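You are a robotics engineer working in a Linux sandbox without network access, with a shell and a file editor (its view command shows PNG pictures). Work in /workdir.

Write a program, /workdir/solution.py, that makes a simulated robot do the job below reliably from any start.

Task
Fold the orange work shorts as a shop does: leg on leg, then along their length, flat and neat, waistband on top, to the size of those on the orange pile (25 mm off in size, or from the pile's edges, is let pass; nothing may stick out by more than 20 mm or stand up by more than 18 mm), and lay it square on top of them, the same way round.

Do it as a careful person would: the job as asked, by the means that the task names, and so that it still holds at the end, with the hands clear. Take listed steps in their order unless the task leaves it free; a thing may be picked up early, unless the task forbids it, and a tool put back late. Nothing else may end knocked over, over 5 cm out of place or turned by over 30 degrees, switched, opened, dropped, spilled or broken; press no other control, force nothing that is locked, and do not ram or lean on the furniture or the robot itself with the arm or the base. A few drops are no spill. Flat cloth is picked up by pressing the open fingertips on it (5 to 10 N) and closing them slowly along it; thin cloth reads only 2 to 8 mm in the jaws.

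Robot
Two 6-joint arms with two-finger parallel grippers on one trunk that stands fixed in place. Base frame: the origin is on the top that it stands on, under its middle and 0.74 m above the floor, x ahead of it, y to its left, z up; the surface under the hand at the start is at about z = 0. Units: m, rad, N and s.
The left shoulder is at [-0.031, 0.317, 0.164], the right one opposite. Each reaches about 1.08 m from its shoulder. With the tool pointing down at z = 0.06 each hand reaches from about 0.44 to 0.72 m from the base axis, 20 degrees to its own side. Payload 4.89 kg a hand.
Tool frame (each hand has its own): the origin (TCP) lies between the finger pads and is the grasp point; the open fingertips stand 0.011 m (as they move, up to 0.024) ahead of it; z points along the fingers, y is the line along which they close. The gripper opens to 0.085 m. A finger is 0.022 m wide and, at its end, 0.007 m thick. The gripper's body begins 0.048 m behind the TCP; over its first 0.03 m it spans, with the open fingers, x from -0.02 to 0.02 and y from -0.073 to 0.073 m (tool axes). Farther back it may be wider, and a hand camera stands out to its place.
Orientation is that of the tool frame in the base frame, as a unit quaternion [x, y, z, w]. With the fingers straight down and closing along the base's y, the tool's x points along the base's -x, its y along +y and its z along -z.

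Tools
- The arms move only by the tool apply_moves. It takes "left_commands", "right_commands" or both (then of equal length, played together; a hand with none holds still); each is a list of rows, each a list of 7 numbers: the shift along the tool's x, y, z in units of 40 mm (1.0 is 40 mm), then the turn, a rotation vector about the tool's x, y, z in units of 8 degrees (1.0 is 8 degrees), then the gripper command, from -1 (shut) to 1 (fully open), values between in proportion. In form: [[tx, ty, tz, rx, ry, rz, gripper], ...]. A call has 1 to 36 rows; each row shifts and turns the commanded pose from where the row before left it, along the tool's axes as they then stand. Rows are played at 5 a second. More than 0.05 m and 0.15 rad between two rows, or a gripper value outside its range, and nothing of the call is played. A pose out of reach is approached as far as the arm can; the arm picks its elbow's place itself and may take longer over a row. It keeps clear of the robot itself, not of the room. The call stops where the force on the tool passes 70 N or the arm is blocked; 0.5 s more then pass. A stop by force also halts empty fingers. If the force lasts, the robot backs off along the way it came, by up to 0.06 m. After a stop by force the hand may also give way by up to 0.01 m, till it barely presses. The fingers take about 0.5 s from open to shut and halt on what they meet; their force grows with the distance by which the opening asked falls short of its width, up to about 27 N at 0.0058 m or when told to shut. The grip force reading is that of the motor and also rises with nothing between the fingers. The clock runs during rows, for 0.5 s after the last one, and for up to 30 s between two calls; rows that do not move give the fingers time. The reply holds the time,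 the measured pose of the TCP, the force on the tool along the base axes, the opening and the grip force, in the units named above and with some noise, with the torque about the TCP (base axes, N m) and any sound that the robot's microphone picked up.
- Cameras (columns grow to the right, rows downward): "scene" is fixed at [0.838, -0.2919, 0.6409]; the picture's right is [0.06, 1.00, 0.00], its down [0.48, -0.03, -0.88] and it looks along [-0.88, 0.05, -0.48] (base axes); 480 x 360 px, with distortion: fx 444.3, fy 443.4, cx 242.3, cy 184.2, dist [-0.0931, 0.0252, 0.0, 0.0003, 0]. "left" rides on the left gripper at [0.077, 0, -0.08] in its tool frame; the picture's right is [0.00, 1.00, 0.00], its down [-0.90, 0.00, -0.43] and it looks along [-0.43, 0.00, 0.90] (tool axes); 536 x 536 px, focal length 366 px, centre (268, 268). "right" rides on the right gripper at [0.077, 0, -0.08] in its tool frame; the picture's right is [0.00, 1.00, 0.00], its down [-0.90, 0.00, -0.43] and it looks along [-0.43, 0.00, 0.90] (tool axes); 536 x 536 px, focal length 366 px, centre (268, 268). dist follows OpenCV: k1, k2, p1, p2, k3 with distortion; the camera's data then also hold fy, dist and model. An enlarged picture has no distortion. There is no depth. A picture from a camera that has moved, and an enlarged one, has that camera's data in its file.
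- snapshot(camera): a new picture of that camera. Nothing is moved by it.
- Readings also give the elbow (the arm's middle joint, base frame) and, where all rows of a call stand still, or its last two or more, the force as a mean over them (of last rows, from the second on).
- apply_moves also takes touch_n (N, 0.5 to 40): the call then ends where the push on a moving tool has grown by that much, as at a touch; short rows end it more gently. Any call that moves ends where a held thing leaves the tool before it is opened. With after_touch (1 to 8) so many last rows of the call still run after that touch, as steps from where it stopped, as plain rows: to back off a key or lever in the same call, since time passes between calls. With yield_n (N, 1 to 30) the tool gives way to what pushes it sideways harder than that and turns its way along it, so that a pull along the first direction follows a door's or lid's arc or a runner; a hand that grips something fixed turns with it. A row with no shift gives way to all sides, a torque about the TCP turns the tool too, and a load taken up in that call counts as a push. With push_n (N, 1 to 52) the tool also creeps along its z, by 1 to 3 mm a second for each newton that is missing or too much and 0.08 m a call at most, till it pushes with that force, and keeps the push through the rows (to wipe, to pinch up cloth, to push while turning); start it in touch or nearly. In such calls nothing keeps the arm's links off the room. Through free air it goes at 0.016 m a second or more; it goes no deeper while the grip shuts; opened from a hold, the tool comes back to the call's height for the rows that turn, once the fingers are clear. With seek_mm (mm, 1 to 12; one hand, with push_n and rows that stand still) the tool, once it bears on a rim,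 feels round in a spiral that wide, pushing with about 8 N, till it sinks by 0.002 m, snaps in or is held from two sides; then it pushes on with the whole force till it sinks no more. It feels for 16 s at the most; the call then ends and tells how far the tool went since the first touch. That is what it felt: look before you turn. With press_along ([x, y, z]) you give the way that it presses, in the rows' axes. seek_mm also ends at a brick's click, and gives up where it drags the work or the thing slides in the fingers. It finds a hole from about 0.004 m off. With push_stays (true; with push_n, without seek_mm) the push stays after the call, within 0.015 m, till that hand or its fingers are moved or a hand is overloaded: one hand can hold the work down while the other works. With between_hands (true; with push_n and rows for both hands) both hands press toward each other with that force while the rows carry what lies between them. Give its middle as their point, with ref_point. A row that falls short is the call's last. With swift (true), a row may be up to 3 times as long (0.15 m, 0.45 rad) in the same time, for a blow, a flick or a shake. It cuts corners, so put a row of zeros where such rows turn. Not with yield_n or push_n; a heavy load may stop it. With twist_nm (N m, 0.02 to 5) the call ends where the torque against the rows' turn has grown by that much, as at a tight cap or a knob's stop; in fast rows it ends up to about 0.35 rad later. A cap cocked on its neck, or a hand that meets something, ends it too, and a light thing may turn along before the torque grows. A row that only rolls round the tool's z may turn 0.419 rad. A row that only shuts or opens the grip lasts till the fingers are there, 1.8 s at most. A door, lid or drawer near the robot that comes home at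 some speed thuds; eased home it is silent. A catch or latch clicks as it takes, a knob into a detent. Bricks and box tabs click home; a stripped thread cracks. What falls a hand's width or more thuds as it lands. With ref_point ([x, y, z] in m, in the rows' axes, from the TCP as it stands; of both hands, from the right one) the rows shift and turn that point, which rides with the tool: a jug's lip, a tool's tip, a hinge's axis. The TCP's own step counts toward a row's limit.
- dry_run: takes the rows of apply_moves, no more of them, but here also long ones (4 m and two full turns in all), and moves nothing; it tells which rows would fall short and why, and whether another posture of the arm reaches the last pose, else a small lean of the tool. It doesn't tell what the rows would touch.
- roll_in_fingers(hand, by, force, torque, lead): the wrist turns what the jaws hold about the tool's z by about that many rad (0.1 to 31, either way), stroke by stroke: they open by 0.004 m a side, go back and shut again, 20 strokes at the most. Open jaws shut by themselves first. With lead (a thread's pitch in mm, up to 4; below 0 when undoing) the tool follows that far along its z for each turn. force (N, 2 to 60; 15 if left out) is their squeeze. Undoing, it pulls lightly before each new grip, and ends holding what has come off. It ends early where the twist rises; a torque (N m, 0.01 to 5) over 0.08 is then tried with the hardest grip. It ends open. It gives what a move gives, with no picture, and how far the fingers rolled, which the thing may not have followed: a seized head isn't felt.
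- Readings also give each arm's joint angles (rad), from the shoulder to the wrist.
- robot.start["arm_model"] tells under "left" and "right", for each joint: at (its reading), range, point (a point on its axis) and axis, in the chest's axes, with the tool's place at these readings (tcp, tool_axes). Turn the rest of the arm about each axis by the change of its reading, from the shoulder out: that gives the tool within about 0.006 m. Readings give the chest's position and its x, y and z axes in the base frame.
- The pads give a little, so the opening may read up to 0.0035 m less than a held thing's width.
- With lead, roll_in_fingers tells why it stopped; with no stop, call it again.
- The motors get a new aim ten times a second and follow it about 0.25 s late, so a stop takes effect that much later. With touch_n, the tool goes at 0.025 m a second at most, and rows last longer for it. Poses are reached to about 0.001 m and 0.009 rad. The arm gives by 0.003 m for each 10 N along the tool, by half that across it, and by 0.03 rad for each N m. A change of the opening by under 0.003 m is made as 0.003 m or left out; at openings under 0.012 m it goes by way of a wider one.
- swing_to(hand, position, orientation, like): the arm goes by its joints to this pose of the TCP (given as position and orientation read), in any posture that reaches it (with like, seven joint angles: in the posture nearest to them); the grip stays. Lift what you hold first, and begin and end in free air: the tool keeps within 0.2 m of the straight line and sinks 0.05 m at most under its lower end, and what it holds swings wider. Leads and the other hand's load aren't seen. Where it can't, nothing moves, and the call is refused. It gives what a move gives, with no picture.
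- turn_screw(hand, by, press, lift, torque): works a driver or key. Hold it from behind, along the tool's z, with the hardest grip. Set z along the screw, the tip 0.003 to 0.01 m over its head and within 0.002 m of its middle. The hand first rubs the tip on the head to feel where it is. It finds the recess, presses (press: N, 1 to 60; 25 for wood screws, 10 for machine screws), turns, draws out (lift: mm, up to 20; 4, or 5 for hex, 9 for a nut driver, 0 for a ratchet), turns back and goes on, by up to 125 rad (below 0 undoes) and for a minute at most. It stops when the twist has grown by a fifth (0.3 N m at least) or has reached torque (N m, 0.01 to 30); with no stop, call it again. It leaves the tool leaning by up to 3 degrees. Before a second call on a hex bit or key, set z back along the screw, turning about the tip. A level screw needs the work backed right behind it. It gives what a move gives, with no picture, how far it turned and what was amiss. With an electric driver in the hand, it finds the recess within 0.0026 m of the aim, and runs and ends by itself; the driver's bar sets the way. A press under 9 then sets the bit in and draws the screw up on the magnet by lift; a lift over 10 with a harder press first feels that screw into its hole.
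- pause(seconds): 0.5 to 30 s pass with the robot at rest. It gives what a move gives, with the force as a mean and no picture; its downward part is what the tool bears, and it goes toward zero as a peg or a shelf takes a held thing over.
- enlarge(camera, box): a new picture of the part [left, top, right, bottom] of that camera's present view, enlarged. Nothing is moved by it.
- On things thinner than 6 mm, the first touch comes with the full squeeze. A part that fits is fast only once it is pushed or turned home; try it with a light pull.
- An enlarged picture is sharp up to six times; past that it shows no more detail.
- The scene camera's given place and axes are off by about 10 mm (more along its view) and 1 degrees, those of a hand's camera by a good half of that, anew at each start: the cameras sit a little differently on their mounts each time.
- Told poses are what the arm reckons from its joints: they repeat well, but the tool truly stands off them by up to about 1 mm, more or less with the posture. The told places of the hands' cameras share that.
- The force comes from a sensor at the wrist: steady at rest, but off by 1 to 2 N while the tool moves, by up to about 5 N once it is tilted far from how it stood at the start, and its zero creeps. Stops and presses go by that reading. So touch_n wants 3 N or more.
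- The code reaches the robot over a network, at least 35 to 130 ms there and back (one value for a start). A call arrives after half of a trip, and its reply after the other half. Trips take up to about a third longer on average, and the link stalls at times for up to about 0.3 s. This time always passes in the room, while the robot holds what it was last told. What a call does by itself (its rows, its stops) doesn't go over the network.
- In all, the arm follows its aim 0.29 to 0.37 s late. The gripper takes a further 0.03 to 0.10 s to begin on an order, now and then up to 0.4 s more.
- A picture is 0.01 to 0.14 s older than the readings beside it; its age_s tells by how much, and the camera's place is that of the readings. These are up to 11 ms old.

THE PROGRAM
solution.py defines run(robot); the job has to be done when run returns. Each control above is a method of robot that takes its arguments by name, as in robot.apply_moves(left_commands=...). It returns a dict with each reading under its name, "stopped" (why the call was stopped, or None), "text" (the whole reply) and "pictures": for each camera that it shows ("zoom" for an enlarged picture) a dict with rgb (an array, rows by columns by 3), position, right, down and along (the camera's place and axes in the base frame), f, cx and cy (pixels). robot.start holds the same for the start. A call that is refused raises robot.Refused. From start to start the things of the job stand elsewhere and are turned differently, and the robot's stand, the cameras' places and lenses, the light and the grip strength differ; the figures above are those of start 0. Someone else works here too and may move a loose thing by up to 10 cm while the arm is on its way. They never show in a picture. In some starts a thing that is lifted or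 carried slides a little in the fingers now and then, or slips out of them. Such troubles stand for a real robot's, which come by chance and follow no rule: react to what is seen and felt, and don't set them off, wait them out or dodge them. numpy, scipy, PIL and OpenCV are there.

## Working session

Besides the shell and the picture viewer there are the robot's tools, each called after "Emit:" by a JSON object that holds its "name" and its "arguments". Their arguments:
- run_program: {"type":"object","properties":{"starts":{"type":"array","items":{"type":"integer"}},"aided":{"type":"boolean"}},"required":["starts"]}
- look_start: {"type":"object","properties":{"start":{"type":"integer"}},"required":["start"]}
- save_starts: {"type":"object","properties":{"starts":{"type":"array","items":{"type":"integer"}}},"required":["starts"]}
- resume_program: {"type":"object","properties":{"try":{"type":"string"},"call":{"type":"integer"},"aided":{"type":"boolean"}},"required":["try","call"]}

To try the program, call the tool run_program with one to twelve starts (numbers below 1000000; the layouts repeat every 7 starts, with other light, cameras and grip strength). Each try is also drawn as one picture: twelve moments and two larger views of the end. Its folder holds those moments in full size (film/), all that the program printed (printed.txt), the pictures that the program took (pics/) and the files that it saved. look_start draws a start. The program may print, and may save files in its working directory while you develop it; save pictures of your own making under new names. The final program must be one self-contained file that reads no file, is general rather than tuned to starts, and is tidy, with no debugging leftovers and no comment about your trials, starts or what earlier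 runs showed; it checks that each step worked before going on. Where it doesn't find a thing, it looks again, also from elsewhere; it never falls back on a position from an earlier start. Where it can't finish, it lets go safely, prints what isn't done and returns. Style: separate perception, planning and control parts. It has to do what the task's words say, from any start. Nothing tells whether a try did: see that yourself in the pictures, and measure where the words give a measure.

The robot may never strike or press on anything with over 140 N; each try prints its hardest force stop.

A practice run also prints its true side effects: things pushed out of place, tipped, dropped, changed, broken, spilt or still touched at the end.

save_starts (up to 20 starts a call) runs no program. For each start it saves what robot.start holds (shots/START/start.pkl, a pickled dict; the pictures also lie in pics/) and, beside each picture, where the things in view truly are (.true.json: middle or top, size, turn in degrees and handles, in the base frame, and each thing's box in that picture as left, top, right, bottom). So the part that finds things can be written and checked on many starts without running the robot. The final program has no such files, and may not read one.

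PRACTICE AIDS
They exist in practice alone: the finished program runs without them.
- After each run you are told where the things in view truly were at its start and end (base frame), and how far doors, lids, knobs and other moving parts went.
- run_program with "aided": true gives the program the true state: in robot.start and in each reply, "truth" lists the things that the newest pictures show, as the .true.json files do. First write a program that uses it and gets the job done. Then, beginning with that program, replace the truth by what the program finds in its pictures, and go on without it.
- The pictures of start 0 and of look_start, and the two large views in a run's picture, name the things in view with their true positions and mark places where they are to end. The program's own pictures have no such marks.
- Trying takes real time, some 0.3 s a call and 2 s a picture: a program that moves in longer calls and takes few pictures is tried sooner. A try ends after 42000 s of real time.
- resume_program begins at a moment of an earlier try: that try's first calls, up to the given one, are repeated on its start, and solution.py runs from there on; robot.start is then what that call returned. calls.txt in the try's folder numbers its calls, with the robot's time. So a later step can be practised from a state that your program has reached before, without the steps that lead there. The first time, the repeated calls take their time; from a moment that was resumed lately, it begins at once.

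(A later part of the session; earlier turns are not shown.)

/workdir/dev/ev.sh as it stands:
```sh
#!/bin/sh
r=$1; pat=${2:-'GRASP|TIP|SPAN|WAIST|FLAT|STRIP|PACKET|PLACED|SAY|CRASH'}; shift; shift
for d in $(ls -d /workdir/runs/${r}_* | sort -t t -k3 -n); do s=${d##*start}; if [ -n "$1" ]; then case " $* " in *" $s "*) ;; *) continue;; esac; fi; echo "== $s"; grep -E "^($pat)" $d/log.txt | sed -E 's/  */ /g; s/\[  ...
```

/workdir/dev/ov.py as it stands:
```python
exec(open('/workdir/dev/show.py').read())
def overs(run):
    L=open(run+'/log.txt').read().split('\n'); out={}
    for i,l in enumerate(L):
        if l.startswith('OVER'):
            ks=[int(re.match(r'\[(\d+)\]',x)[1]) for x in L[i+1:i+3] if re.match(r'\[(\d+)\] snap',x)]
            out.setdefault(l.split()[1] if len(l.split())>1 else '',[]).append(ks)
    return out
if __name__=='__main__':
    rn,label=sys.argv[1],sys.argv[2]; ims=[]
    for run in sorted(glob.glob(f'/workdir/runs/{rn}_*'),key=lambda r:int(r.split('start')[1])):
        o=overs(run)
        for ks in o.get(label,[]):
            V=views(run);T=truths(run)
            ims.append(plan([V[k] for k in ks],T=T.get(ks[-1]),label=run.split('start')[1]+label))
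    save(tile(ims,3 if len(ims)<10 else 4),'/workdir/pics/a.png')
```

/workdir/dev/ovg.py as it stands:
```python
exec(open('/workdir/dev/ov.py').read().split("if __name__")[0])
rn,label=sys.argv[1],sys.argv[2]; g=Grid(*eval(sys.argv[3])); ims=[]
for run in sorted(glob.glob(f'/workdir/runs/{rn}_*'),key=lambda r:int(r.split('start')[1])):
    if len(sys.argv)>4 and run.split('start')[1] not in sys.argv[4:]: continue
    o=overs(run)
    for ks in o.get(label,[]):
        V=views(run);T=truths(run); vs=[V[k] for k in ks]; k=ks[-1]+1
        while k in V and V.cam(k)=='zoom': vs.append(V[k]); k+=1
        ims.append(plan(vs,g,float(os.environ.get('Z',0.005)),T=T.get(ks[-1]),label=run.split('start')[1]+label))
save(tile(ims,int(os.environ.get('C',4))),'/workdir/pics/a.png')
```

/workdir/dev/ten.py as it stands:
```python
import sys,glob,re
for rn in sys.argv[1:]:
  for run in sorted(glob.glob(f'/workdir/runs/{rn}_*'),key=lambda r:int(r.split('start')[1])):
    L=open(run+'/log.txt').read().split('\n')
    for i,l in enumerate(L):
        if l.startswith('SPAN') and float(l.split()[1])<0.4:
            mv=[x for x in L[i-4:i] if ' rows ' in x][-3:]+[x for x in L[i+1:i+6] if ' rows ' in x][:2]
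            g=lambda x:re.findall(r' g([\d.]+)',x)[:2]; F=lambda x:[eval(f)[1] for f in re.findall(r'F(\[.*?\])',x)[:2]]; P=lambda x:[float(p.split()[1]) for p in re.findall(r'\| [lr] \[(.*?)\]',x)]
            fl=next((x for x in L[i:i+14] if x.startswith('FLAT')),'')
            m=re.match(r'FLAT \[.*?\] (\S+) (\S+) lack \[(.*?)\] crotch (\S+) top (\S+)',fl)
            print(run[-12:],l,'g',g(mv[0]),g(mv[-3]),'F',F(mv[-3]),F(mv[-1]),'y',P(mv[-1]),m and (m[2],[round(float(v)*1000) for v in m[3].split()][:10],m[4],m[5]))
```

```bash
cd /workdir; ls -d runs/022_*; W=200 dev/ev.sh 022 'GRASP|SPAN|WAIST \[|FLAT|STRIP|PACKET|PLACED|BUMPS|SAY|INJECT|CRASH' 144 145 146 147 148 149
```

```text
runs/022_start144
runs/022_start145
runs/022_start146
runs/022_start147
runs/022_start148
runs/022_start149
runs/022_start150
runs/022_start151
runs/022_start152
runs/022_start153
runs/022_start154
== 144
GRASP right [.174 -.154] .051
SPAN .63
FLAT [.077 -.174] 43.0 inf lack [.011 .16 -. .217 .002 .181 -.01 .019 .044 -.048 .165 .124] crotch .209 top .059 Wz [.008 .013]
WAIST [.49 -.004] 180.6 .287 .368
SPAN .362
FLAT [.102 -.008] .7 .006 lack [.002 -.003 -. .004 -. .002 .001 -.001 .006 .001 .003 -.001] crotch .282 top .021 Wz [.007 .009]
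STRIP True [.102 -.007] -.5 excess [.002 -.003 .002 .009 .012 .02 ] [-.002 -.006] [.309 .471] H,W,C [.292 .453 .309 .47 .175 .006 .167 .023 .002 -.003] z [.024 .003 .007 .013 .007] top .04 open .48 bo
STRIP True [.103 -.013] .6 excess [.005 -.001 .002 .007 .013 .017] [-.001 -.005] [.309 .476] H,W,C [.289 .458 .306 .475 .18 .008 .165 .018 .007 -.004] z [.024 .003 .007 .013 .003] top .029 open .49 bo
INJECT drop left
SAY Taking the job up again: the cloth left the left hand
GRASP right [.313 .077] .048
SPAN .63
GRASP right [.259 -.083] .093
SAY Taking the job up again: stopped in row 4 (right hand): the held thing left the tool; the commanded pose is now the measured one
GRASP right [.268 -.134] .092
SPAN .621
FLAT [.05 -.15] 40.7 inf lack [-.017 .275 .002 .255 . .022 -.001 -.007 .024 .001 .151 .122] crotch .218 top .055 Wz [.011 .01 ]
WAIST [.478 .009] 179.7 .282 .348
SPAN .347
FLAT [.103 .011] -2.2 .023 lack [.006 .014 .009 .003 .01 .003 .011 .005 .01 .006 .015 .029] crotch .263 top .051 Wz [.016 .019]
SAY Not done: the shorts are not folded on the pile, because the injected test is over.
== 145
GRASP right [.174 -.156] .051
SPAN .63
WAIST [.463 -.027] 180.1 None .364
SPAN .352
FLAT [.112 -.026] 1.8 .052 lack [-.014 -.011 -.021 -.004 -.004 .005 -.004 -.003 .016 .009 .289 .289] crotch .234 top .046 Wz [.038 .031]
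GRASP right [.397 -.269] .199
SPAN .63
GRASP left [.42 .185] .155
SPAN .63
WAIST [.49 .012] 183.5 None .342
SPAN .343
FLAT [.087 -.049] .8 inf lack [.009 .01 .003 .001 .011 .003 .006 .006 .023 .004 .038 .011] crotch .281 top .045 Wz [.008 .013]
WAIST [.087 -.051] 1.1 .280 .342
SPAN .362
FLAT [.099 -.011] -.6 .056 lack [.008 .001 .011 .001 .033 .005 .042 .006 .056 .005 .056 .049] crotch .284 top .027 Wz [.009 .001]
WAIST [.099 -.014] .6 .283 .352
GRASP right [.42 -.084] .199
SPAN .63
GRASP right [.423 .159] .103
SAY Taking the job up again: the cloth left the left hand
SAY Not done: the shorts are not folded on the pile, because the shorts could not be laid flat in time.
== 146
GRASP right [.174 -.154] .05
SPAN .63
WAIST [.478 -. ] 182.4 .286 .364
SPAN .353
FLAT [.1 -.021] 2.3 .021 lack [.006 -.008 .002 .013 . .017 .004 .019 .009 .021 .003 .024] crotch .282 top .027 Wz [.009 .006]
STRIP True [.095 -.015] -2.4 excess [-. -.005 .001 .008 .013 .023] [-.002 -.006] [.313 .467] H,W,C [.273 .429 .303 .469 .172 -.001 .159 .012 .001 . ] z [.025 .001 .007 .032 .006] top .042 open .47 box
STRIP True [.097 -.023] -1.1 excess [.009 -. .004 .009 .011 .018] [-.002 -.005] [.31 .472] H,W,C [.271 .433 .3 .474 .181 .001 .168 .014 .009 -.003] z [.025 .001 .007 .03 .002] top .038 open .48 box [.
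PACKET True [.23 .262] -90.0 [-.002 -.004] [.31 .268] H,W,C [.282 .111 .312 .043 .183 -. .154 .001 .006 -.002] z [.002 .013 .007 .03 .003] top .04 open .32 box [.269 .261 .312 .043 -.004 -.002 .008 .2
INJECT drop left
SAY Taking the job up again: the cloth left the left hand
GRASP right [.334 .103] .055
SPAN .63
WAIST [.486 -.016] 179.4 .282 .356
SPAN .345
FLAT [.087 .005] .3 .023 lack [.009 -. .002 . . .01 -.002 .008 .007 .022 .027 .017] crotch .263 top .034 Wz [.01 .011]
SAY Not done: the shorts are not folded on the pile, because the injected test is over.
== 147
GRASP right [.174 -.156] .05
SPAN .63
FLAT [.063 .144] -36.8 inf lack [.23 -.012 .234 .003 -.094 .006 -.063 -.011 -.005 .039 .127 .167] crotch .202 top .043 Wz [.008 .018]
WAIST [.491 .015] 184.1 .287 .367
SPAN .352
FLAT [.106 -.104] 14.0 inf lack [.018 -. -.003 .011 .003 .02 .005 .029 .019 .041 .394 .058] crotch .248 top .058 Wz [.01 .014]
GRASP left [.492 .213] .185
SPAN .63
FLAT [.037 -.146] 37.2 inf lack [.003 .257 .005 .248 . .212 .008 -.014 .096 -.033 .227 .136] crotch .221 top .044 Wz [.002 .007]
GRASP right [.383 -.185] .143
SPAN .628
GRASP right [.232 -.076] .092
SPAN .63
SAY Not done: the shorts are not folded on the pile, because the shorts could not be laid flat in time.
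== 148
GRASP right [.178 -.158] .05
SPAN .63
GRASP right [.448 .147] .152
SPAN .626
WAIST [.415 -.083] 164.0 None .365
SPAN .355
FLAT [.105 -.007] .1 .019 lack [.004 -.001 .001 .003 .008 .006 .012 .002 .017 .012 .02 .059] crotch .267 top .033 Wz [.005 .012]
STRIP True [.099 . ] -2.8 excess [-.005 -.005 -.002 .013 .006 -.015] [-.002 -.005] [.292 .46 ] H,W,C [.242 .384 .269 .443 .176 .009 .165 -.007 .008 .004] z [.001 .018 .028 .008 .02 ] top .038 open .45
STRIP True [.1 -.006] -1.7 excess [.002 -.002 -.001 .009 .005 -.014] [-.002 -.004] [.292 .461] H,W,C [.24 .387 .266 .447 .184 .009 .171 -.006 .012 .001] z [.001 .018 .022 .007 .013] top .038 open .46 
PACKET True [.231 .266] -90.5 [-.003 -.003] [.302 .275] H,W,C [.292 .075 .285 .107 .175 .002 .17 -.005 .004 . ] z [.017 .001 .029 .006 .013] top .043 open .3 box [.269 .266 .3 .07 -.003 .001 -.001 .24
PLACED True [-.003 -.009] [.308 .269] H,W,C [.301 .069 .287 .098 .18 -.001 .177 -.01 .01 -.007] z [.051 .034 .061 .039 .043] top .075 open .3 box [.31 .066 .003 -.005 -.002 .233 .275 .25 ]
INJECT not square
SAY Taking the job up again: the shorts do not lie square on the pile
GRASP right [.323 .19 ] .047
SPAN .628
SAY Not done: the shorts are not folded on the pile, because the shorts could not be laid flat in time.
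== 149
GRASP right [.174 -.156] .051
SPAN .63
WAIST [.484 -.01 ] 178.8 .288 .362
SPAN .341
FLAT [.126 -.102] 15.1 inf lack [-.01 -.013 .005 -.003 .011 .011 -.001 .008 .042 .029 .289 .289] crotch .247 top .056 Wz [.027 .039]
GRASP left [.473 .23 ] .178
SPAN .63
WAIST [.44 .07] 191.3 None .354
SPAN .345
FLAT [.1 -.022] -1.4 .011 lack [.007 -.005 -.002 -. -.001 .003 .002 .005 .011 .003 .019 .43 ] crotch .279 top .033 Wz [.009 .006]
STRIP True [.097 -.019] -2.1 excess [-.005 -.006 .004 .008 .005 .008] [-.002 -.006] [.302 .459] H,W,C [.291 .457 .274 .378 .166 -. .178 .024 .003 .001] z [.009 .001 .007 .018 .014] top .045 open .45 b
STRIP True [.1 -.024] -1.2 excess [.002 .007 .005 .009 .004 .006] [-.002 -.006] [.299 .458] H,W,C [.289 .459 .274 .379 .171 . .185 .017 .003 -.004] z [.009 .001 .007 .014 .009] top .045 open .46 box [
PACKET True [.231 .268] -90.3 [-.003 -.003] [.3 .275] H,W,C [.293 .091 .268 .043 .17 -.001 .185 .006 -.001 -.001] z [.001 .002 .007 .031 .015] top .04 open .31 box [.284 .25 .279 .045 -.001 -.001 .001
PLACED True [-.006 -.003] [.301 .265] H,W,C [.292 .067 .255 .024 .155 -.006 .186 .004 -.002 -.001] z [.033 .02 .038 .058 .055] top .075 open .31 box [.266 .028 -.005 -.001 -.001 .249 .274 .249]
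BUMPS [.36 -.209] top .075 spots [.027 .25 .074 .268 .24 .072 .058 .248 .069 .233 .249 .066 .203 .251 .065 .093 .253 .065 .005 .229 .063 .132 .25 .061 .174 .241 .061 .082 .225 .058 .182 .016 .058 .113
PLACED True [-.006 -.003] [.301 .27 ] H,W,C [.292 .067 .255 .024 .155 -.006 .189 .003 -.002 -.001] z [.033 .02 .038 .048 .054] top .063 open .32 box [-.005 -.001 -. .253 .278 .259 .266 .028]
BUMPS [.36 -.209] top .063 spots [.016 .246 .065 .047 .251 .058 .017 .216 .057 .146 .059 .057 .236 .223 .056 .24 .164 .056 .229 .132 .056 .041 .134 .056 .06 .11 .056 .027 .108 .056 .181 .073 .056 .015
PLACED True [-.004 -.003] [.301 .27 ] H,W,C [.292 .067 .255 .024 .155 -.006 .189 .003 -.002 -.001] z [.033 .02 .038 .048 .054] top .062 open .32 box [.266 .028 -.005 -.001 .001 .254 .278 .259]
BUMPS [.36 -.209] top .062 spots [.024 .249 .061 .005 .226 .057 .052 .121 .057 .158 .063 .057 .128 .06 .057 .061 .249 .056 .223 .229 .056 .026 .202 .056 .234 .138 .056 .028 .141 .056 .221 .106 .056 .0
PLACED True [-.004 -.004] [.301 .27 ] H,W,C [.292 .067 .255 .024 .155 -.006 .189 .003 -.002 -.001] z [.033 .02 .038 .048 .054] top .058 open .32 box [.266 .028 -.005 -.001 .001 .254 .278 .259]
BUMPS [.36 -.209] top .058 spots [.016 .245 .057 .17 .058 .057 .14 .058 .057 .223 .231 .056 .047 .232 .056 .235 .141 .056 .025 .133 .056 .062 .114 .056 .033 .103 .056 .015 .068 .056 .077 .058 .056 .11
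SAY The shorts lie folded on the pile.
```

```bash
cd /workdir && W=200 dev/ev.sh 022 'GRASP|SPAN|WAIST \[|FLAT|STRIP|PACKET|PLACED|BUMPS|SAY|INJECT|CRASH' 150 151 152 153 154
```

```text
== 150
GRASP right [.178 -.158] .051
SPAN .63
WAIST [.477 -.022] 175.7 .283 .375
SPAN .354
FLAT [.102 . ] 3.0 .005 lack [-.002 -.002 -.001 -. .001 . -. -.001 .002 .004 .082 .02 ] crotch .281 top .033 Wz [.007 .016]
STRIP True [.101 -.002] 1.2 excess [.004 .005 .009 .013 .017 .012] [-.001 -.009] [.307 .468] H,W,C [.286 .451 .243 .422 .173 .005 .176 . .003 -. ] z [.027 .001 .006 .017 .006] top .033 open .48 box [.
STRIP True [.103 -.006] 2.3 excess [.004 .006 .008 .01 .012 .007] [-.002 -.007] [.303 .472] H,W,C [.281 .455 .238 .425 .177 .007 .179 .002 .006 -.003] z [.027 .001 .006 .016 .002] top .033 open .48 bo
PACKET True [.237 .266] -92.3 [-.004 -.003] [.297 .258] H,W,C [.276 .068 .288 .021 .185 .002 .167 -.001 .006 -.001] z [.001 .014 .007 .034 .004] top .038 open .3 box [.288 .021 -. -.001 .008 .254 .271
PLACED True [-.004 . ] [.302 .264] H,W,C [.283 .086 .295 .03 .187 .002 .169 .003 .008 .001] z [.033 .014 .039 .067 .036] top .071 open .3 box [.291 .026 .002 .002 .004 .249 .277 .238]
BUMPS [.355 -.195] top .071 spots [.252 .242 .069 .036 .253 .065 .198 .249 .061 .006 .249 .06 .223 .232 .06 .073 .104 .06 .172 .021 .06 .078 .254 .058 .156 .246 .058 .126 .247 .058 .278 .224 .058 .107
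PLACED True [-.002 -.002] [.302 .263] H,W,C [.283 .086 .296 .032 .187 .003 .172 .001 .007 -. ] z [.033 .017 .039 .061 .035] top .061 open .3 box [.001 -. .005 .253 .267 .257 .292 .027]
BUMPS [.355 -.195] top .061 spots [.234 .191 .057 .186 .074 .057 .22 .165 .056 .168 .05 .056 .222 .255 .054 .195 .241 .054 .22 .135 .054 .041 .128 .054 .11 .109 .054 .065 .107 .054 .023 .104 .054 .212
SAY The shorts lie folded on the pile.
== 151
GRASP right [.176 -.156] .05
SPAN .63
WAIST [.475 -.024] 179.0 None .370
SPAN .352
FLAT [.101 -.011] .7 .016 lack [.005 .002 .001 .011 .001 .013 .004 .013 .003 .016 -.003 .01 ] crotch .283 top .026 Wz [.008 .008]
STRIP True [.1 -.011] .3 excess [. -.01 -.004 -. .004 .011] [-.001 -.01 ] [.304 .472] H,W,C [.274 .442 .293 .474 .171 .011 .163 .01 .001 -.003] z [.013 . .008 .029 .009] top .039 open .47 box [.053 .4
STRIP True [.099 -.016] -.0 excess [.001 -. .003 .007 .013 .02 ] [-. -.005] [.312 .471] H,W,C [.282 .44 .301 .472 .177 .01 .166 .006 .001 -.002] z [.013 . .008 .018 .004] top .038 open .48 box [.061 .
PACKET True [.209 .237] -83.1 [-.008 -.005] [.298 .273] H,W,C [.273 .117 .294 .029 .176 .004 .161 .009 -.002 -.002] z [.013 .015 .008 .04 .01 ] top .049 open .31 box [.26 .259 .294 .029 -.002 -.002 -.
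PLACED True [-.006 -.006] [.303 .27 ] H,W,C [.275 .107 .295 .042 .181 -.002 .165 .013 .002 -.004] z [.044 .008 .038 .08 .045] top .088 open .31 box [.002 -.004 -.003 .238 .268 .255 .295 .032]
BUMPS [.358 -.22 ] top .088 spots [.164 .023 .081 .246 .247 .078 .039 .239 .077 .216 .251 .072 .008 .234 .072 .069 .248 .068 .176 .051 .066 .185 .258 .065 .134 .015 .065 .154 .254 .063 .111 .249 .063 
PLACED True [-.006 -.007] [.303 .268] H,W,C [.276 .107 .295 .041 .18 -.001 .176 -.002 . -.006] z [.045 .007 .038 .062 .036] top .067 open .32 box [. -.006 -.003 .24 .272 .257 .295 .031]
BUMPS [.358 -.22 ] top .067 spots [.073 .246 .066 .043 .242 .066 .013 .236 .065 .168 .005 .065 .103 .248 .063 .13 .232 .063 .247 .247 .061 .197 .224 .06 .059 .216 .06 .029 .21 .06 .157 .248 .058 .167 
PLACED True [-.004 -.008] [.303 .269] H,W,C [.276 .107 .295 .042 .18 -.001 .178 -.002 . -.006] z [.045 .008 .038 .057 .036] top .063 open .32 box [. -.006 -. .244 .271 .258 .295 .032]
BUMPS [.358 -.22 ] top .063 spots [.168 .008 .061 .042 .245 .058 .045 .215 .058 .224 .153 .058 .209 .126 .058 .248 .254 .057 .248 .224 .057 .065 .123 .057 .035 .119 .057 .105 .113 .057 .198 .098 .057 
PLACED True [-.004 -.006] [.303 .268] H,W,C [.276 .107 .295 .042 .18 -.001 .178 -.003 . -.006] z [.045 .008 .038 .056 .036] top .062 open .32 box [. -.006 -. .244 .271 .258 .295 .032]
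BUMPS [.358 -.22 ] top .062 spots [.17 .003 .06 .102 .113 .058 .249 .253 .057 .04 .245 .057 .245 .223 .057 .029 .217 .057 .285 .133 .057 .044 .133 .057 .073 .118 .057 .174 .037 .057 .059 .221 .056 .19
SAY The shorts lie folded on the pile.
== 152
GRASP right [.18 -.16] .051
SPAN .63
GRASP right [.463 -.152] .163
SPAN .63
GRASP right [.427 -.143] .114
SPAN .63
WAIST [.489 -.02 ] 176.1 .286 .361
SPAN .342
FLAT [.092 -.013] 1.0 .052 lack [.006 -.002 -.004 -.01 .003 -.002 -.006 .011 .017 .044 .289 .289] crotch .234 top .034 Wz [.03 .019]
GRASP right [.424 -.076] .191
SPAN .629
GRASP right [.415 -.178] .112
SPAN .63
WAIST [.426 -.053] 173.7 None .352
SPAN .344
FLAT [.103 -.028] 3.0 .029 lack [.029 -.009 .004 .007 .007 .006 -.004 .009 .002 .009 .176 .012] crotch .268 top .039 Wz [.015 .005]
STRIP True [.094 -.029] .1 excess [.01 .002 .007 .009 .016 .015] [-.002 -.008] [.308 .472] H,W,C [.288 .425 .3 .473 .187 .009 .129 .004 .018 -. ] z [.03 .002 .012 .015 .002] top .044 open .49 box [.04
STRIP True [.096 -.036] 1.9 excess [.017 .001 .006 .008 .01 .008] [-.002 -.008] [.301 .482] H,W,C [.28 .432 .292 .481 .196 .013 .135 .006 .024 -.002] z [.03 .002 .012 .015 .002] top .041 open .49 box 
PACKET True [.235 .27 ] -91.6 [-.003 -.004] [.297 .276] H,W,C [.283 .122 .289 .037 .2 .01 .138 -.002 .02 -.001] z [.001 .018 .013 .03 .002] top .044 open .31 box [.289 .037 -.001 -. .004 .262 .274 .25
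PLACED True [-.004 -.004] [.298 .272] H,W,C [.286 .107 .289 .029 .204 .007 .14 . .023 -.003] z [.033 .041 .048 .068 .035] top .075 open .3 box [.002 -.002 .003 .25 .274 .25 .289 .029]
BUMPS [.356 -.209] top .075 spots [.044 .255 .074 .25 .257 .069 .136 .007 .069 .22 .258 .068 .073 .241 .063 .11 .259 .061 .19 .254 .06 .16 .245 .06 .019 .239 .06 .045 .225 .06 .2 .118 .06 .184 .093 .0
PLACED True [-.004 -.008] [.296 .275] H,W,C [.285 .107 .288 .029 .203 .007 .148 -.009 .024 -.004] z [.033 .04 .048 .054 .034] top .065 open .31 box [.288 .029 .003 -.004 .003 .255 .268 .263]
BUMPS [.356 -.209] top .065 spots [.023 .255 .065 .053 .257 .06 .227 .204 .06 .01 .229 .058 .226 .174 .058 .062 .06 .058 .138 .002 .058 .197 .239 .057 .208 .15 .057 .209 .12 .057 .049 .108 .057 .029 .
PLACED True [-.003 -.01 ] [.296 .275] H,W,C [.285 .107 .288 .029 .203 .007 .153 -.011 .024 -.005] z [.033 .04 .048 .05 .034] top .064 open .32 box [.288 .029 .003 -.005 .003 .257 .268 .263]
BUMPS [.356 -.209] top .064 spots [.032 .239 .068 .014 .207 .058 .041 .104 .058 .194 .216 .057 .231 .201 .057 .21 .144 .057 .199 .116 .057 .18 .08 .057 .042 .06 .057 .072 .048 .057 .187 .246 .056 .217
PLACED True [-.005 -.01 ] [.296 .275] H,W,C [.285 .107 .288 .029 .203 .007 .153 -.011 .024 -.005] z [.033 .04 .048 .05 .034] top .06 open .32 box [.288 .029 .003 -.005 .004 .255 .268 .263]
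BUMPS [.356 -.209] top .06 spots [.013 .245 .061 .037 .263 .057 .188 .234 .057 .231 .205 .057 .214 .151 .057 .2 .124 .057 .053 .083 .057 .18 .074 .057 .065 .054 .057 .074 .252 .056 .026 .218 .056 .044
PLACED True [-.005 -.01 ] [.296 .275] H,W,C [.285 .107 .288 .029 .203 .007 .153 -.011 .024 -.005] z [.033 .04 .048 .05 .034] top .06 open .32 box [.288 .029 .003 -.005 .003 .255 .268 .263]
BUMPS [.356 -.209] top .06 spots [.016 .254 .063 .029 .227 .057 .233 .207 .057 .214 .15 .057 .089 .127 .057 .203 .121 .057 .187 .093 .057 .039 .047 .057 .05 .263 .056 .187 .257 .056 .23 .24 .056 .229 
PLACED True [-.005 -.008] [.296 .275] H,W,C [.285 .107 .288 .029 .203 .007 .153 -.011 .024 -.005] z [.033 .04 .048 .05 .034] top .06 open .32 box [.003 -.005 .003 .255 .267 .263 .288 .029]
BUMPS [.356 -.209] top .06 spots [.016 .245 .065 .079 .132 .058 .231 .205 .057 .211 .145 .057 .194 .12 .057 .185 .083 .057 .113 .074 .057 .078 .063 .057 .05 .255 .056 .22 .177 .056 .049 .117 .056 .1 .
PLACED True [-.005 -.01 ] [.296 .275] H,W,C [.285 .107 .288 .029 .203 .007 .153 -.011 .024 -.005] z [.033 .04 .048 .05 .034] top .059 open .32 box [.003 -.005 .003 .255 .267 .263 .288 .029]
BUMPS [.356 -.209] top .059 spots [.016 .243 .061 .227 .204 .057 .21 .141 .057 .196 .114 .057 .186 .081 .057 .087 .061 .057 .038 .048 .057 .055 .264 .056 .203 .25 .056 .173 .245 .056 .021 .213 .056 .2
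SAY The shorts lie folded on the pile.
== 153
GRASP right [.178 -.158] .052
SPAN .63
WAIST [.477 .019] 184.4 None .360
SPAN .352
GRASP left [.467 .246] .161
SPAN .63
GRASP right [.352 -.186] .097
SAY Taking the job up again: stopped in row 9 (left hand): the held thing left the tool; the commanded pose is now the measured one
GRASP right [.424 -.076] .059
SPAN .63
GRASP right [.416 -.177] .106
SPAN .624
SAY Not done: the shorts are not folded on the pile, because the shorts could not be laid flat in time.
== 154
GRASP right [.18 -.16] .051
SPAN .63
WAIST [.486 -.004] 180.7 .289 .360
SPAN .351
FLAT [.09 -.021] 1.9 .016 lack [.016 -.002 -.001 .002 . .007 . .011 .008 .015 .007 .009] crotch .278 top .032 Wz [.019 .006]
STRIP True [.087 -.014] 2.2 excess [-.005 .001 -.003 -.001 -.009 -.004] [-.002 -.009] [.285 .468] H,W,C [.264 .456 .27 .437 .168 .011 .162 .011 .002 -.004] z [.021 .001 .009 .026 .005] top .047 open .
STRIP True [.083 -.018] 1.6 excess [-.001 .012 .005 .005 -.002 .004] [-.003 -.007] [.293 .47 ] H,W,C [.272 .457 .278 .438 .172 .011 .161 .009 .007 -.001] z [.021 .001 .009 .014 .002] top .04 open .48 
PACKET True [.221 .269] -88.7 [-.003 -.003] [.299 .279] H,W,C [.274 .11 .296 .052 .168 .003 .167 .009 .002 .001] z [.003 .009 .008 .04 .02 ] top .049 open .31 box [.278 .267 .296 .052 .002 .001 .002 .
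PLACED True [-.01 -.009] [.298 .271] H,W,C [.275 .096 .289 .036 .149 -.011 .165 .002 -.004 -.002] z [.035 .026 .04 .07 .059] top .082 open .31 box [.289 .036 -.008 -.003 -.001 .237 .285 .249]
BUMPS [.345 -.208] top .082 spots [.044 .24 .081 .166 .007 .077 .075 .247 .075 .014 .237 .075 .263 .25 .072 .107 .248 .071 .137 .249 .068 .233 .25 .068 .202 .256 .065 .136 .007 .065 .172 .255 .063 .09
PLACED True [-.012 -.009] [.298 .276] H,W,C [.275 .096 .289 .036 .15 -.011 .179 -.005 -.008 -.003] z [.036 .027 .039 .054 .054] top .07 open .33 box [.289 .036 -.011 -.004 -.004 .247 .277 .267]
BUMPS [.345 -.208] top .07 spots [.032 .249 .071 .061 .238 .068 .005 .233 .066 .09 .244 .063 .038 .219 .063 .125 .25 .06 .07 .209 .06 .239 .169 .058 .012 .204 .057 .227 .141 .057 .215 .114 .057 .114 .
PLACED True [-.012 -.01 ] [.298 .277] H,W,C [.276 .097 .289 .036 .15 -.011 .179 -.005 -.008 -.003] z [.036 .027 .039 .054 .054] top .062 open .33 box [.289 .036 -.011 -.004 -.006 .249 .274 .268]
BUMPS [.345 -.208] top .062 spots [.03 .253 .061 .062 .25 .058 .013 .228 .058 .045 .225 .058 .172 .004 .058 .104 .066 .057 .253 .209 .056 .232 .157 .056 .22 .129 .056 .209 .101 .056 .178 .056 .056 .13
PLACED True [-.013 -.009] [.298 .277] H,W,C [.276 .097 .289 .036 .149 -.011 .18 -.005 -.009 -.003] z [.036 .027 .039 .052 .053] top .067 open .33 box [.289 .036 -.011 -.005 -.006 .246 .275 .268]
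BUMPS [.345 -.208] top .067 spots [.036 .244 .068 .069 .243 .063 .053 .218 .061 .006 .246 .06 .102 .253 .057 .114 .069 .057 .172 .004 .057 .253 .212 .056 .232 .154 .056 .218 .127 .056 .209 .098 .056 .
PLACED True [-.012 -.01 ] [.298 .277] H,W,C [.276 .097 .289 .036 .149 -.011 .18 -.005 -.009 -.003] z [.036 .027 .039 .052 .053] top .061 open .33 box [.289 .036 -.011 -.005 -.007 .248 .274 .268]
BUMPS [.345 -.208] top .061 spots [.034 .252 .06 .068 .249 .057 .007 .24 .057 .042 .222 .057 .127 .057 .057 .172 .006 .057 .238 .265 .056 .099 .257 .056 .253 .213 .056 .234 .155 .056 .217 .13 .056 .21
SAY The shorts lie folded on the pile.
```

```bash
cd /workdir && W=120 dev/ev.sh 022 'GRASP|TIP|SPAN|WAIST|SAY' 144 145 147 148 149 152 153; C=6 python3 dev/ovg.py 022 HH "0.0,0.62,-0.4,0.4,0.0028"
```

```text
== 144
WAIST None None None
GRASP right [.174 -.154] .051
TIP [.419 -.153] from [.41 -.56 .2 ] L .51 H1 .007 H0 .204
TIP [.312 .137] from [.4 .72 .236] L .71 H0 .015 W3 .085
SPAN .63
WAIST [.49 -.004] 180.6 .287 .368
SPAN .362
SAY Taking the job up again: the cloth left the left hand
WAIST None None None
GRASP right [.313 .077] .048
TIP [.378 -.197] from [.41 -.37 .14] L .25 W3 .019 H1 .021
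TIP [.329 .393] from [.4 .72 .236] L .45 H1 .085 H0 .155
TIP [.333 .117] from [.41 .501 .182] L .48 H1 .093 H0 .165
TIP [.373 -.245] from [.4 -.72 .236] L .59 H0 .031 W3 .067
TIP [.346 .277] from [.4 .72 .236] L .56 H1 .007 W2 .398
TIP [.396 .083] from [.408 .599 .209] L .62 H1 .005 W2 .371
TIP [.349 -.141] from [.4 -.72 .236] L .70 H0 .043 W3 .103
SPAN .63
WAIST None None None
GRASP right [.259 -.083] .093
SAY Taking the job up again: stopped in row 4 (right hand): the held thing left the tool; the commanded pose is now the 
WAIST None None None
GRASP right [.268 -.134] .092
TIP [.343 -.091] from [.41 -.56 .2 ] L .57 H0 .038 W3 .102
TIP [.337 .125] from [.4 .72 .236] L .72 H1 .007 W2 .192
SPAN .621
WAIST [.478 .009] 179.7 .282 .348
SPAN .347
SAY Not done: the shorts are not folded on the pile, because the injected test is over.
== 145
WAIST None None None
GRASP right [.174 -.156] .051
TIP [.403 -.151] from [.41 -.56 .2 ] L .51 H1 .008 H0 .22
TIP [.296 .153] from [.4 .72 .236] L .69 H0 .022 W3 .076
SPAN .63
WAIST [.463 -.027] 180.1 None .364
SPAN .352
WAIST None None None
GRASP right [.397 -.269] .199
TIP [.439 -.025] from [.41 -.56 .2 ] L .64 H1 .095 W2 .168
TIP [.337 .305] from [.4 .72 .236] L .54 H0 .021 W3 .053
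TIP [.353 .093] from [.409 .575 .203] L .59 H0 .026 W3 .034
TIP [.404 -.305] from [.4 -.72 .236] L .53 H1 .06 W2 .189
TIP [.41 -.071] from [.409 -.571 .203] L .60 H1 .004 W2 .261
TIP [.349 .225] from [.4 .72 .236] L .62 H0 .004 W3 .101
TIP [.427 -.111] from [.4 -.72 .236] L .73 H1 .014 W2 .209
SPAN .63
WAIST None None None
GRASP left [.42 .185] .155
TIP [.299 .005] from [.41 .56 .2 ] L .67 H0 .012 H1 .278
TIP [.255 -.163] from [.4 -.72 .236] L .69 H1 .011 W2 .18
TIP [.342 -.185] from [.4 -.714 .235] L .65 W2 .007 H1 .048
TIP [.413 .301] from [.4 .72 .236] L .54 H0 .008 H1 .354
TIP [.36 .017] from [.409 .575 .203] L .66 H0 .003 H1 .357
TIP [.267 -.129] from [.4 -.72 .236] L .72 H1 .008 W2 .191
SPAN .63
WAIST [.49 .012] 183.5 None .342
SPAN .343
WAIST [.087 -.051] 1.1 .280 .342
SPAN .362
WAIST [.099 -.014] .6 .283 .352
GRASP right [.42 -.084] .199
TIP [.414 -.271] from [.41 -.56 .2 ] L .39 H1 .011 W3 .185
TIP [.45 -.129] from [.41 -.446 .164] L .40 H1 .025 W2 .181
TIP [.323 .185] from [.4 .72 .236] L .66 H0 .026 W3 .065
TIP [.39 -.157] from [.4 -.72 .236] L .68 W2 .005 H1 .1
SPAN .63
WAIST None None None
GRASP right [.423 .159] .103
TIP [.374 -.026] from [.41 -.56 .2 ] L .64 W3 .025 H0 .122
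TIP [.316 .437] from [.4 .72 .236] L .41 H1 .01 W3 .309
TIP [.383 -.041] from [.41 .467 .171] L .59 H1 .103 H0 .262
TIP [.406 -.253] from [.4 -.72 .236] L .58 H0 .022 W3 .065
TIP [.374 -.119] from [.406 -.618 .213] L .61 H0 .005 W3 .045
TIP [.454 .159] from [.4 .72 .236] L .68 W2 .008 H1 .123
SAY Taking the job up again: the cloth left the left hand
SAY Not done: the shorts are not folded on the pile, because the shorts could not be laid flat in time.
== 147
WAIST None None None
GRASP right [.174 -.156] .05
TIP [.383 -.149] from [.41 -.56 .2 ] L .51 H1 .004 H0 .217
TIP [.315 .129] from [.4 .72 .236] L .71 H0 .01 W3 .133
SPAN .63
WAIST [.491 .015] 184.1 .287 .367
SPAN .352
WAIST None None None
GRASP left [.492 .213] .185
TIP [.356 -.005] from [.41 .56 .2 ] L .67 H0 .145 W3 .191
TIP [.4 -.317] from [.4 -.72 .236] L .52 W2 .163 H1 .22
TIP [.333 -.123] from [.41 -.561 .2 ] L .54 W2 .023 H1 .042
TIP [.43 .237] from [.4 .72 .236] L .60 H0 .007 W3 .41
TIP [.405 -.183] from [.4 -.72 .236] L .65 H1 .006 W2 .067
TIP [.381 .101] from [.4 .72 .236] L .74 H0 .006 W3 .163
SPAN .63
WAIST None None None
GRASP right [.383 -.185] .143
TIP [.325 -.017] from [.41 -.56 .2 ] L .65 H1 .007 H0 .32
TIP [.258 .187] from [.4 .72 .236] L .67 H0 .062 W3 .13
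TIP [.279 .193] from [.402 .693 .23 ] L .63 H0 .055 W3 .103
TIP [.298 .135] from [.404 .657 .222] L .64 H0 .042 W3 .068
TIP [.257 -.245] from [.4 -.72 .236] L .61 H1 .009 W2 .326
TIP [.249 -.167] from [.405 -.643 .219] L .61 H1 .009 W2 .32
TIP [.255 -.159] from [.405 -.64 .218] L .61 H1 .011 W2 .326
TIP [.286 .183] from [.4 .72 .236] L .67 W3 .053 H0 .064
TIP [.252 -.297] from [.4 -.72 .236] L .57 H1 .03 W2 .285
TIP [.226 -.133] from [.407 -.601 .209] L .61 H1 .019 W2 .391
SPAN .628
WAIST None None None
GRASP right [.232 -.076] .092
TIP [.333 -.277] from [.41 -.56 .2 ] L .39 H1 .01 H0 .083
TIP [.34 -.155] from [.41 -.45 .165] L .39 H1 .009 H0 .058
TIP [.272 .193] from [.4 .72 .236] L .66 H0 .047 W3 .173
TIP [.375 .143] from [.402 .685 .228] L .66 W3 .029 H0 .05
TIP [.409 -.269] from [.4 -.72 .236] L .57 H1 .008 H0 .217
TIP [.404 -.107] from [.407 -.603 .21 ] L .60 H1 .006 H0 .266
TIP [.35 .165] from [.4 .72 .236] L .67 W3 .006 H0 .038
TIP [.317 -.231] from [.4 -.72 .236] L .61 H1 .009 H0 .239
TIP [.344 -.119] from [.405 -.643 .219] L .64 H1 .006 H0 .28
SPAN .63
SAY Not done: the shorts are not folded on the pile, because the shorts could not be laid flat in time.
== 148
WAIST None None None
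GRASP right [.178 -.158] .05
TIP [.436 -.157] from [.41 -.56 .2 ] L .50 H1 .005 H0 .19
TIP [.303 .131] from [.4 .72 .236] L .71 H0 .008 W3 .099
SPAN .63
WAIST None None None
GRASP right [.448 .147] .152
TIP [.354 -.047] from [.41 -.56 .2 ] L .62 H0 .014 H1 .186
TIP [.283 .17 ] from [.4 .72 .236] L .68 H1 .044 W2 .073
SPAN .626
WAIST [.415 -.083] 164.0 None .365
SPAN .355
SAY Taking the job up again: the shorts do not lie square on the pile
WAIST None None None
GRASP right [.323 .19 ] .047
TIP [.4 -.231] from [.41 -.56 .2 ] L .43 H0 .133 H1 .197
TIP [.384 .392] from [.4 .72 .236] L .45 W2 .057 W3 .087
TIP [.383 .077] from [.41 .497 .18 ] L .51 H0 .02 W2 .028
TIP [.373 -.371] from [.4 -.72 .236] L .47 H1 .119 W2 .346
TIP [.381 -.121] from [.41 -.515 .186] L .49 H1 .14 W2 .391
TIP [.391 .506] from [.4 .72 .236] L .33 H1 .277 W2 .287
TIP [.37 -.057] from [.41 .398 .149] L .53 H0 .04 W3 .049
TIP [.44 -.189] from [.4 -.72 .236] L .65 H1 .026 W2 .28
SPAN .628
SAY Not done: the shorts are not folded on the pile, because the shorts could not be laid flat in time.
== 149
WAIST None None None
GRASP right [.174 -.156] .051
TIP [.426 -.157] from [.41 -.56 .2 ] L .50 H1 .007 H0 .206
TIP [.293 .141] from [.4 .72 .236] L .71 H0 .008 W3 .104
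SPAN .63
WAIST [.484 -.01 ] 178.8 .288 .362
SPAN .341
WAIST None None None
GRASP left [.473 .23 ] .178
TIP [.415 .021] from [.41 .56 .2 ] L .64 H0 .156 W3 .194
TIP [.356 -.301] from [.4 -.72 .236] L .54 H1 .081 W2 .184
TIP [.438 -.087] from [.409 -.577 .204] L .59 H1 .008 W2 .237
TIP [.272 .427] from [.4 .72 .236] L .44 H0 .019 W3 .253
TIP [.299 -.089] from [.41 .489 .177] L .68 H0 .006 W3 .158
TIP [.42 -.123] from [.4 -.72 .236] L .72 H1 .041 W2 .086
SPAN .63
WAIST [.44 .07] 191.3 None .354
SPAN .345
SAY The shorts lie folded on the pile.
== 152
WAIST None None None
GRASP right [.18 -.16] .051
TIP [.414 -.153] from [.41 -.56 .2 ] L .51 H1 .005 H0 .216
TIP [.364 .127] from [.4 .72 .236] L .71 H0 .011 W3 .145
SPAN .63
WAIST None None None
GRASP right [.463 -.152] .163
TIP [.265 -.015] from [.41 -.56 .2 ] L .66 H1 .021 H0 .28
TIP [.351 .195] from [.4 .72 .236] L .65 W3 .011 H0 .064
TIP [.319 -.235] from [.4 -.72 .236] L .61 H1 .009 H0 .242
TIP [.292 -.163] from [.405 -.639 .218] L .60 H1 .012 H0 .228
TIP [.246 .179] from [.4 .72 .236] L .68 H0 .004 W3 .177
TIP [.419 .211] from [.401 .702 .232] L .61 W3 .011 H0 .134
TIP [.325 -.195] from [.4 -.72 .236] L .65 H1 .007 H0 .283
SPAN .63
WAIST None None None
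GRASP right [.427 -.143] .114
TIP [.397 .057] from [.41 -.56 .2 ] L .72 H1 .007 W2 .183
TIP [.292 .139] from [.4 .72 .236] L .71 H0 .011 W3 .241
SPAN .63
WAIST [.489 -.02 ] 176.1 .286 .361
SPAN .342
WAIST None None None
GRASP right [.424 -.076] .191
TIP [.389 -.229] from [.41 -.56 .2 ] L .43 H1 .005 W2 .116
TIP [.419 .171] from [.4 .72 .236] L .67 W3 .014 H0 .085
TIP [.451 -.193] from [.4 -.72 .236] L .65 H1 .01 H0 .266
TIP [.437 .191] from [.4 .72 .236] L .65 H0 .049 W3 .061
TIP [.393 -.229] from [.4 -.72 .236] L .61 H1 .008 H0 .291
SPAN .629
WAIST None None None
GRASP right [.415 -.178] .112
TIP [.41 .065] from [.41 -.56 .2 ] L .72 H1 .003 W2 .159
TIP [.394 .129] from [.4 .72 .236] L .71 H0 .035 W3 .125
SPAN .63
WAIST [.426 -.053] 173.7 None .352
SPAN .344
SAY The shorts lie folded on the pile.
== 153
WAIST None None None
GRASP right [.178 -.158] .052
TIP [.418 -.155] from [.41 -.56 .2 ] L .50 H1 .008 H0 .207
TIP [.407 .143] from [.4 .72 .236] L .69 H0 .005 W3 .153
SPAN .63
WAIST [.477 .019] 184.4 None .360
SPAN .352
WAIST None None None
GRASP left [.467 .246] .161
TIP [.321 .037] from [.41 .56 .2 ] L .63 W3 .106 H0 .123
TIP [.388 -.293] from [.4 -.72 .236] L .54 H1 .131 W2 .165
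TIP [.461 -.178] from [.409 -.582 .205] L .51 H1 .112 W2 .146
TIP [.431 .333] from [.4 .72 .236] L .51 H0 .107 W3 .14
TIP [.363 .048] from [.41 .548 .196] L .60 H0 .059 W3 .188
TIP [.399 -.317] from [.4 -.72 .236] L .52 H1 .079 W2 .106
TIP [.349 -.069] from [.41 -.561 .2 ] L .60 H1 .015 W2 .122
TIP [.365 .147] from [.4 .72 .236] L .69 H0 .006 W3 .127
SPAN .63
WAIST None None None
GRASP right [.352 -.186] .097
TIP [.446 -.017] from [.41 -.56 .2 ] L .64 H1 .005 H0 .372
TIP [.425 .189] from [.4 .72 .236] L .65 H0 .01 W3 .033
TIP [.475 -.311] from [.4 -.72 .236] L .53 H1 .009 W2 .333
TIP [.451 -.125] from [.409 -.572 .203] L .55 H1 .016 W2 .32
SAY Taking the job up again: stopped in row 9 (left hand): the held thing left the tool; the commanded pose is now the m
WAIST None None None
GRASP right [.424 -.076] .059
TIP [.336 -.181] from [.41 -.56 .2 ] L .49 H1 .016 W2 .162
TIP [.385 .231] from [.4 .72 .236] L .61 H0 .008 W3 .065
TIP [.417 -.193] from [.4 -.72 .236] L .65 H1 .003 W2 .292
TIP [.364 .147] from [.4 .72 .236] L .69 H0 .006 W3 .124
SPAN .63
WAIST None None None
GRASP right [.416 -.177] .106
TIP [.413 -.015] from [.41 -.56 .2 ] L .64 H1 .007 H0 .314
TIP [.31 .161] from [.4 .72 .236] L .68 H0 .057 W3 .155
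SPAN .624
SAY Not done: the shorts are not folded on the pile, because the shorts could not be laid flat in time.
```

View /workdir/pics/a.png

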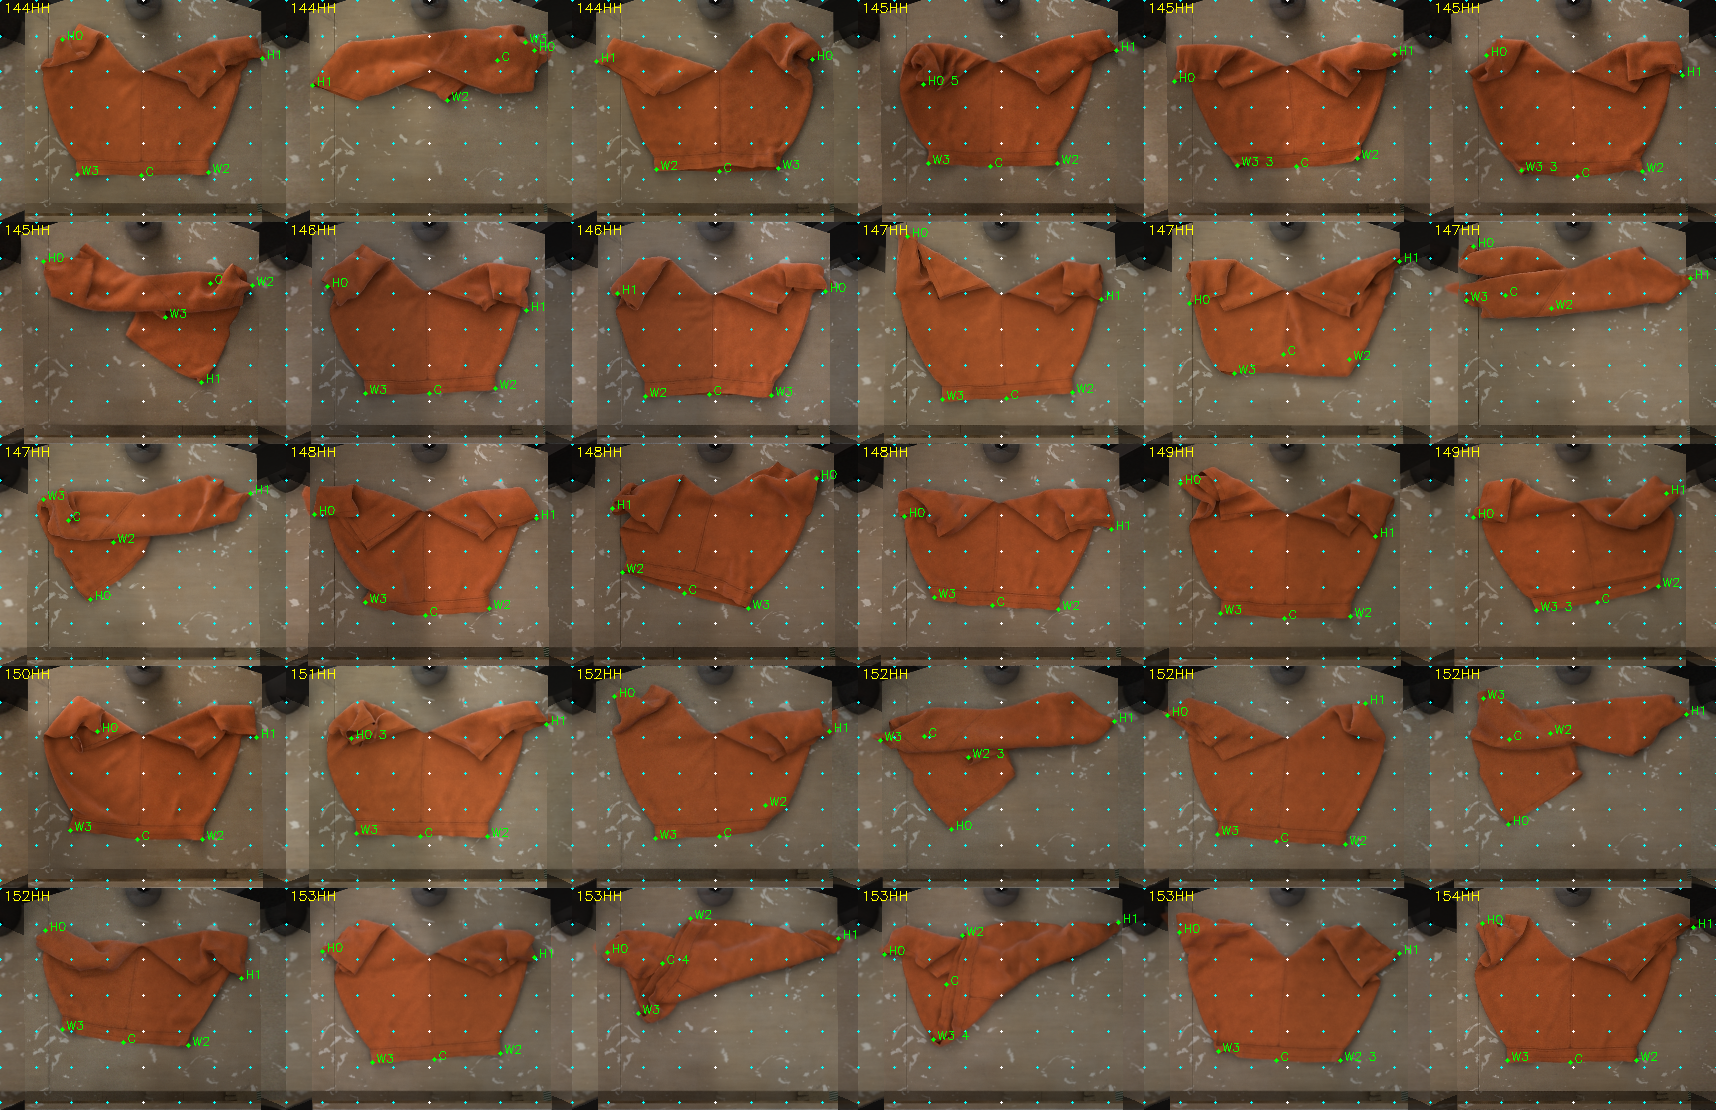

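```bash
cd /workdir && python3 dev/ten.py 022; C=6 python3 dev/ovg.py 022 flat "0.0,0.62,-0.4,0.4,0.0028"
```

```text
022_start144 SPAN 0.362 g ['3.1', '3.5'] ['3.1', '3.5'] F [-2.0, 2.9] [-3.1, 4.0] y [0.17, -0.179] ('0.006', [2, -3, 0, 4, 0, 2, 1, -1, 6, 1], '0.282', '0.021')
022_start144 SPAN 0.347 g ['8.6', '5.9'] ['8.2', '2.7'] F [-2.3, 3.3] [-28.2, 27.5] y [0.154, -0.164] ('0.023', [6, 14, 9, 3, 10, 3, 11, 5, 10, 6], '0.263', '0.051')
022_start145 SPAN 0.352 g ['3.2', '3.2'] ['2.8', '3.2'] F [-3.4, 3.0] [-6.8, 5.1] y [0.164, -0.174] ('0.052', [-14, -11, -21, -4, -4, 5, -4, -3, 16, 9], '0.234', '0.046')
022_start145 SPAN 0.343 g ['5.6', '9.9'] ['2.4', '4.8'] F [-3.6, 3.4] [-11.0, 10.6] y [0.157, -0.168] ('inf', [9, 10, 3, 1, 11, 3, 6, 6, 23, 4], '0.281', '0.045')
022_start145 SPAN 0.362 g ['8.0', '6.0'] ['4.1', '4.1'] F [-3.9, 3.4] [-1.7, 0.7] y [0.168, -0.18] ('0.056', [8, 1, 11, 1, 33, 5, 42, 6, 56, 5], '0.284', '0.027')
022_start146 SPAN 0.353 g ['3.5', '4.1'] ['3.2', '3.5'] F [-3.8, 3.1] [-5.5, 4.6] y [0.167, -0.176] ('0.021', [6, -8, 2, 13, 0, 17, 4, 19, 9, 21], '0.282', '0.027')
022_start146 SPAN 0.345 g ['7.5', '2.9'] ['7.2', '2.9'] F [-3.2, 2.8] [-11.8, 10.8] y [0.155, -0.168] ('0.023', [9, 0, 2, 0, 0, 10, -2, 8, 7, 22], '0.263', '0.034')
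022_start147 SPAN 0.352 g ['3.3', '3.3'] ['3.3', '3.0'] F [-3.5, 3.0] [-24.2, 24.3] y [0.159, -0.166] ('inf', [18, 0, -3, 11, 3, 20, 5, 29, 19, 41], '0.248', '0.058')
022_start148 SPAN 0.355 g ['3.7', '8.5'] ['3.2', '8.0'] F [-2.1, 2.7] [-5.0, 4.3] y [0.167, -0.177] ('0.019', [4, -1, 1, 3, 8, 6, 12, 2, 17, 12], '0.267', '0.033')
022_start149 SPAN 0.341 g ['3.2', '3.5'] ['2.9', '3.5'] F [-2.9, 3.1] [-19.7, 19.8] y [0.151, -0.161] ('inf', [-10, -13, 5, -3, 11, 11, -1, 8, 42, 29], '0.247', '0.056')
022_start149 SPAN 0.345 g ['4.3', '7.5'] ['4.1', '5.5'] F [-2.2, 1.8] [-3.0, 2.0] y [0.158, -0.169] ('0.011', [7, -5, -2, 0, -1, 3, 2, 5, 11, 3], '0.279', '0.033')
022_start150 SPAN 0.354 g ['3.3', '6.3'] ['3.3', '2.7'] F [-4.4, 4.2] [-3.4, 4.9] y [0.167, -0.172] ('0.005', [-2, -2, -1, 0, 1, 0, 0, -1, 2, 4], '0.281', '0.033')
022_start151 SPAN 0.352 g ['4.1', '3.1'] ['3.1', '2.7'] F [-2.4, 2.3] [-3.6, 2.6] y [0.166, -0.174] ('0.016', [5, 2, 1, 11, 1, 13, 4, 13, 3, 16], '0.283', '0.026')
022_start152 SPAN 0.342 g ['3.6', '4.0'] ['2.8', '3.6'] F [-3.5, 3.9] [-49.3, 49.1] y [0.146, -0.155] ('0.052', [6, -2, -4, -10, 3, -2, -6, 11, 17, 44], '0.234', '0.034')
022_start152 SPAN 0.344 g ['8.8', '4.0'] ['8.4', '3.6'] F [-2.3, 2.7] [-0.9, 1.3] y [0.16, -0.168] ('0.029', [29, -9, 4, 7, 7, 6, -4, 9, 2, 9], '0.268', '0.039')
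022_start153 SPAN 0.352 g ['3.6', '3.6'] ['3.2', '3.6'] F [-2.5, 3.6] [-46.0, 46.7] y [0.151, -0.161] None
022_start154 SPAN 0.351 g ['4.8', '3.3'] ['2.0', '3.3'] F [-1.6, 1.8] [-2.7, 1.0] y [0.164, -0.173] ('0.016', [16, -2, -1, 2, 0, 7, 0, 11, 8, 15], '0.278', '0.032')
```

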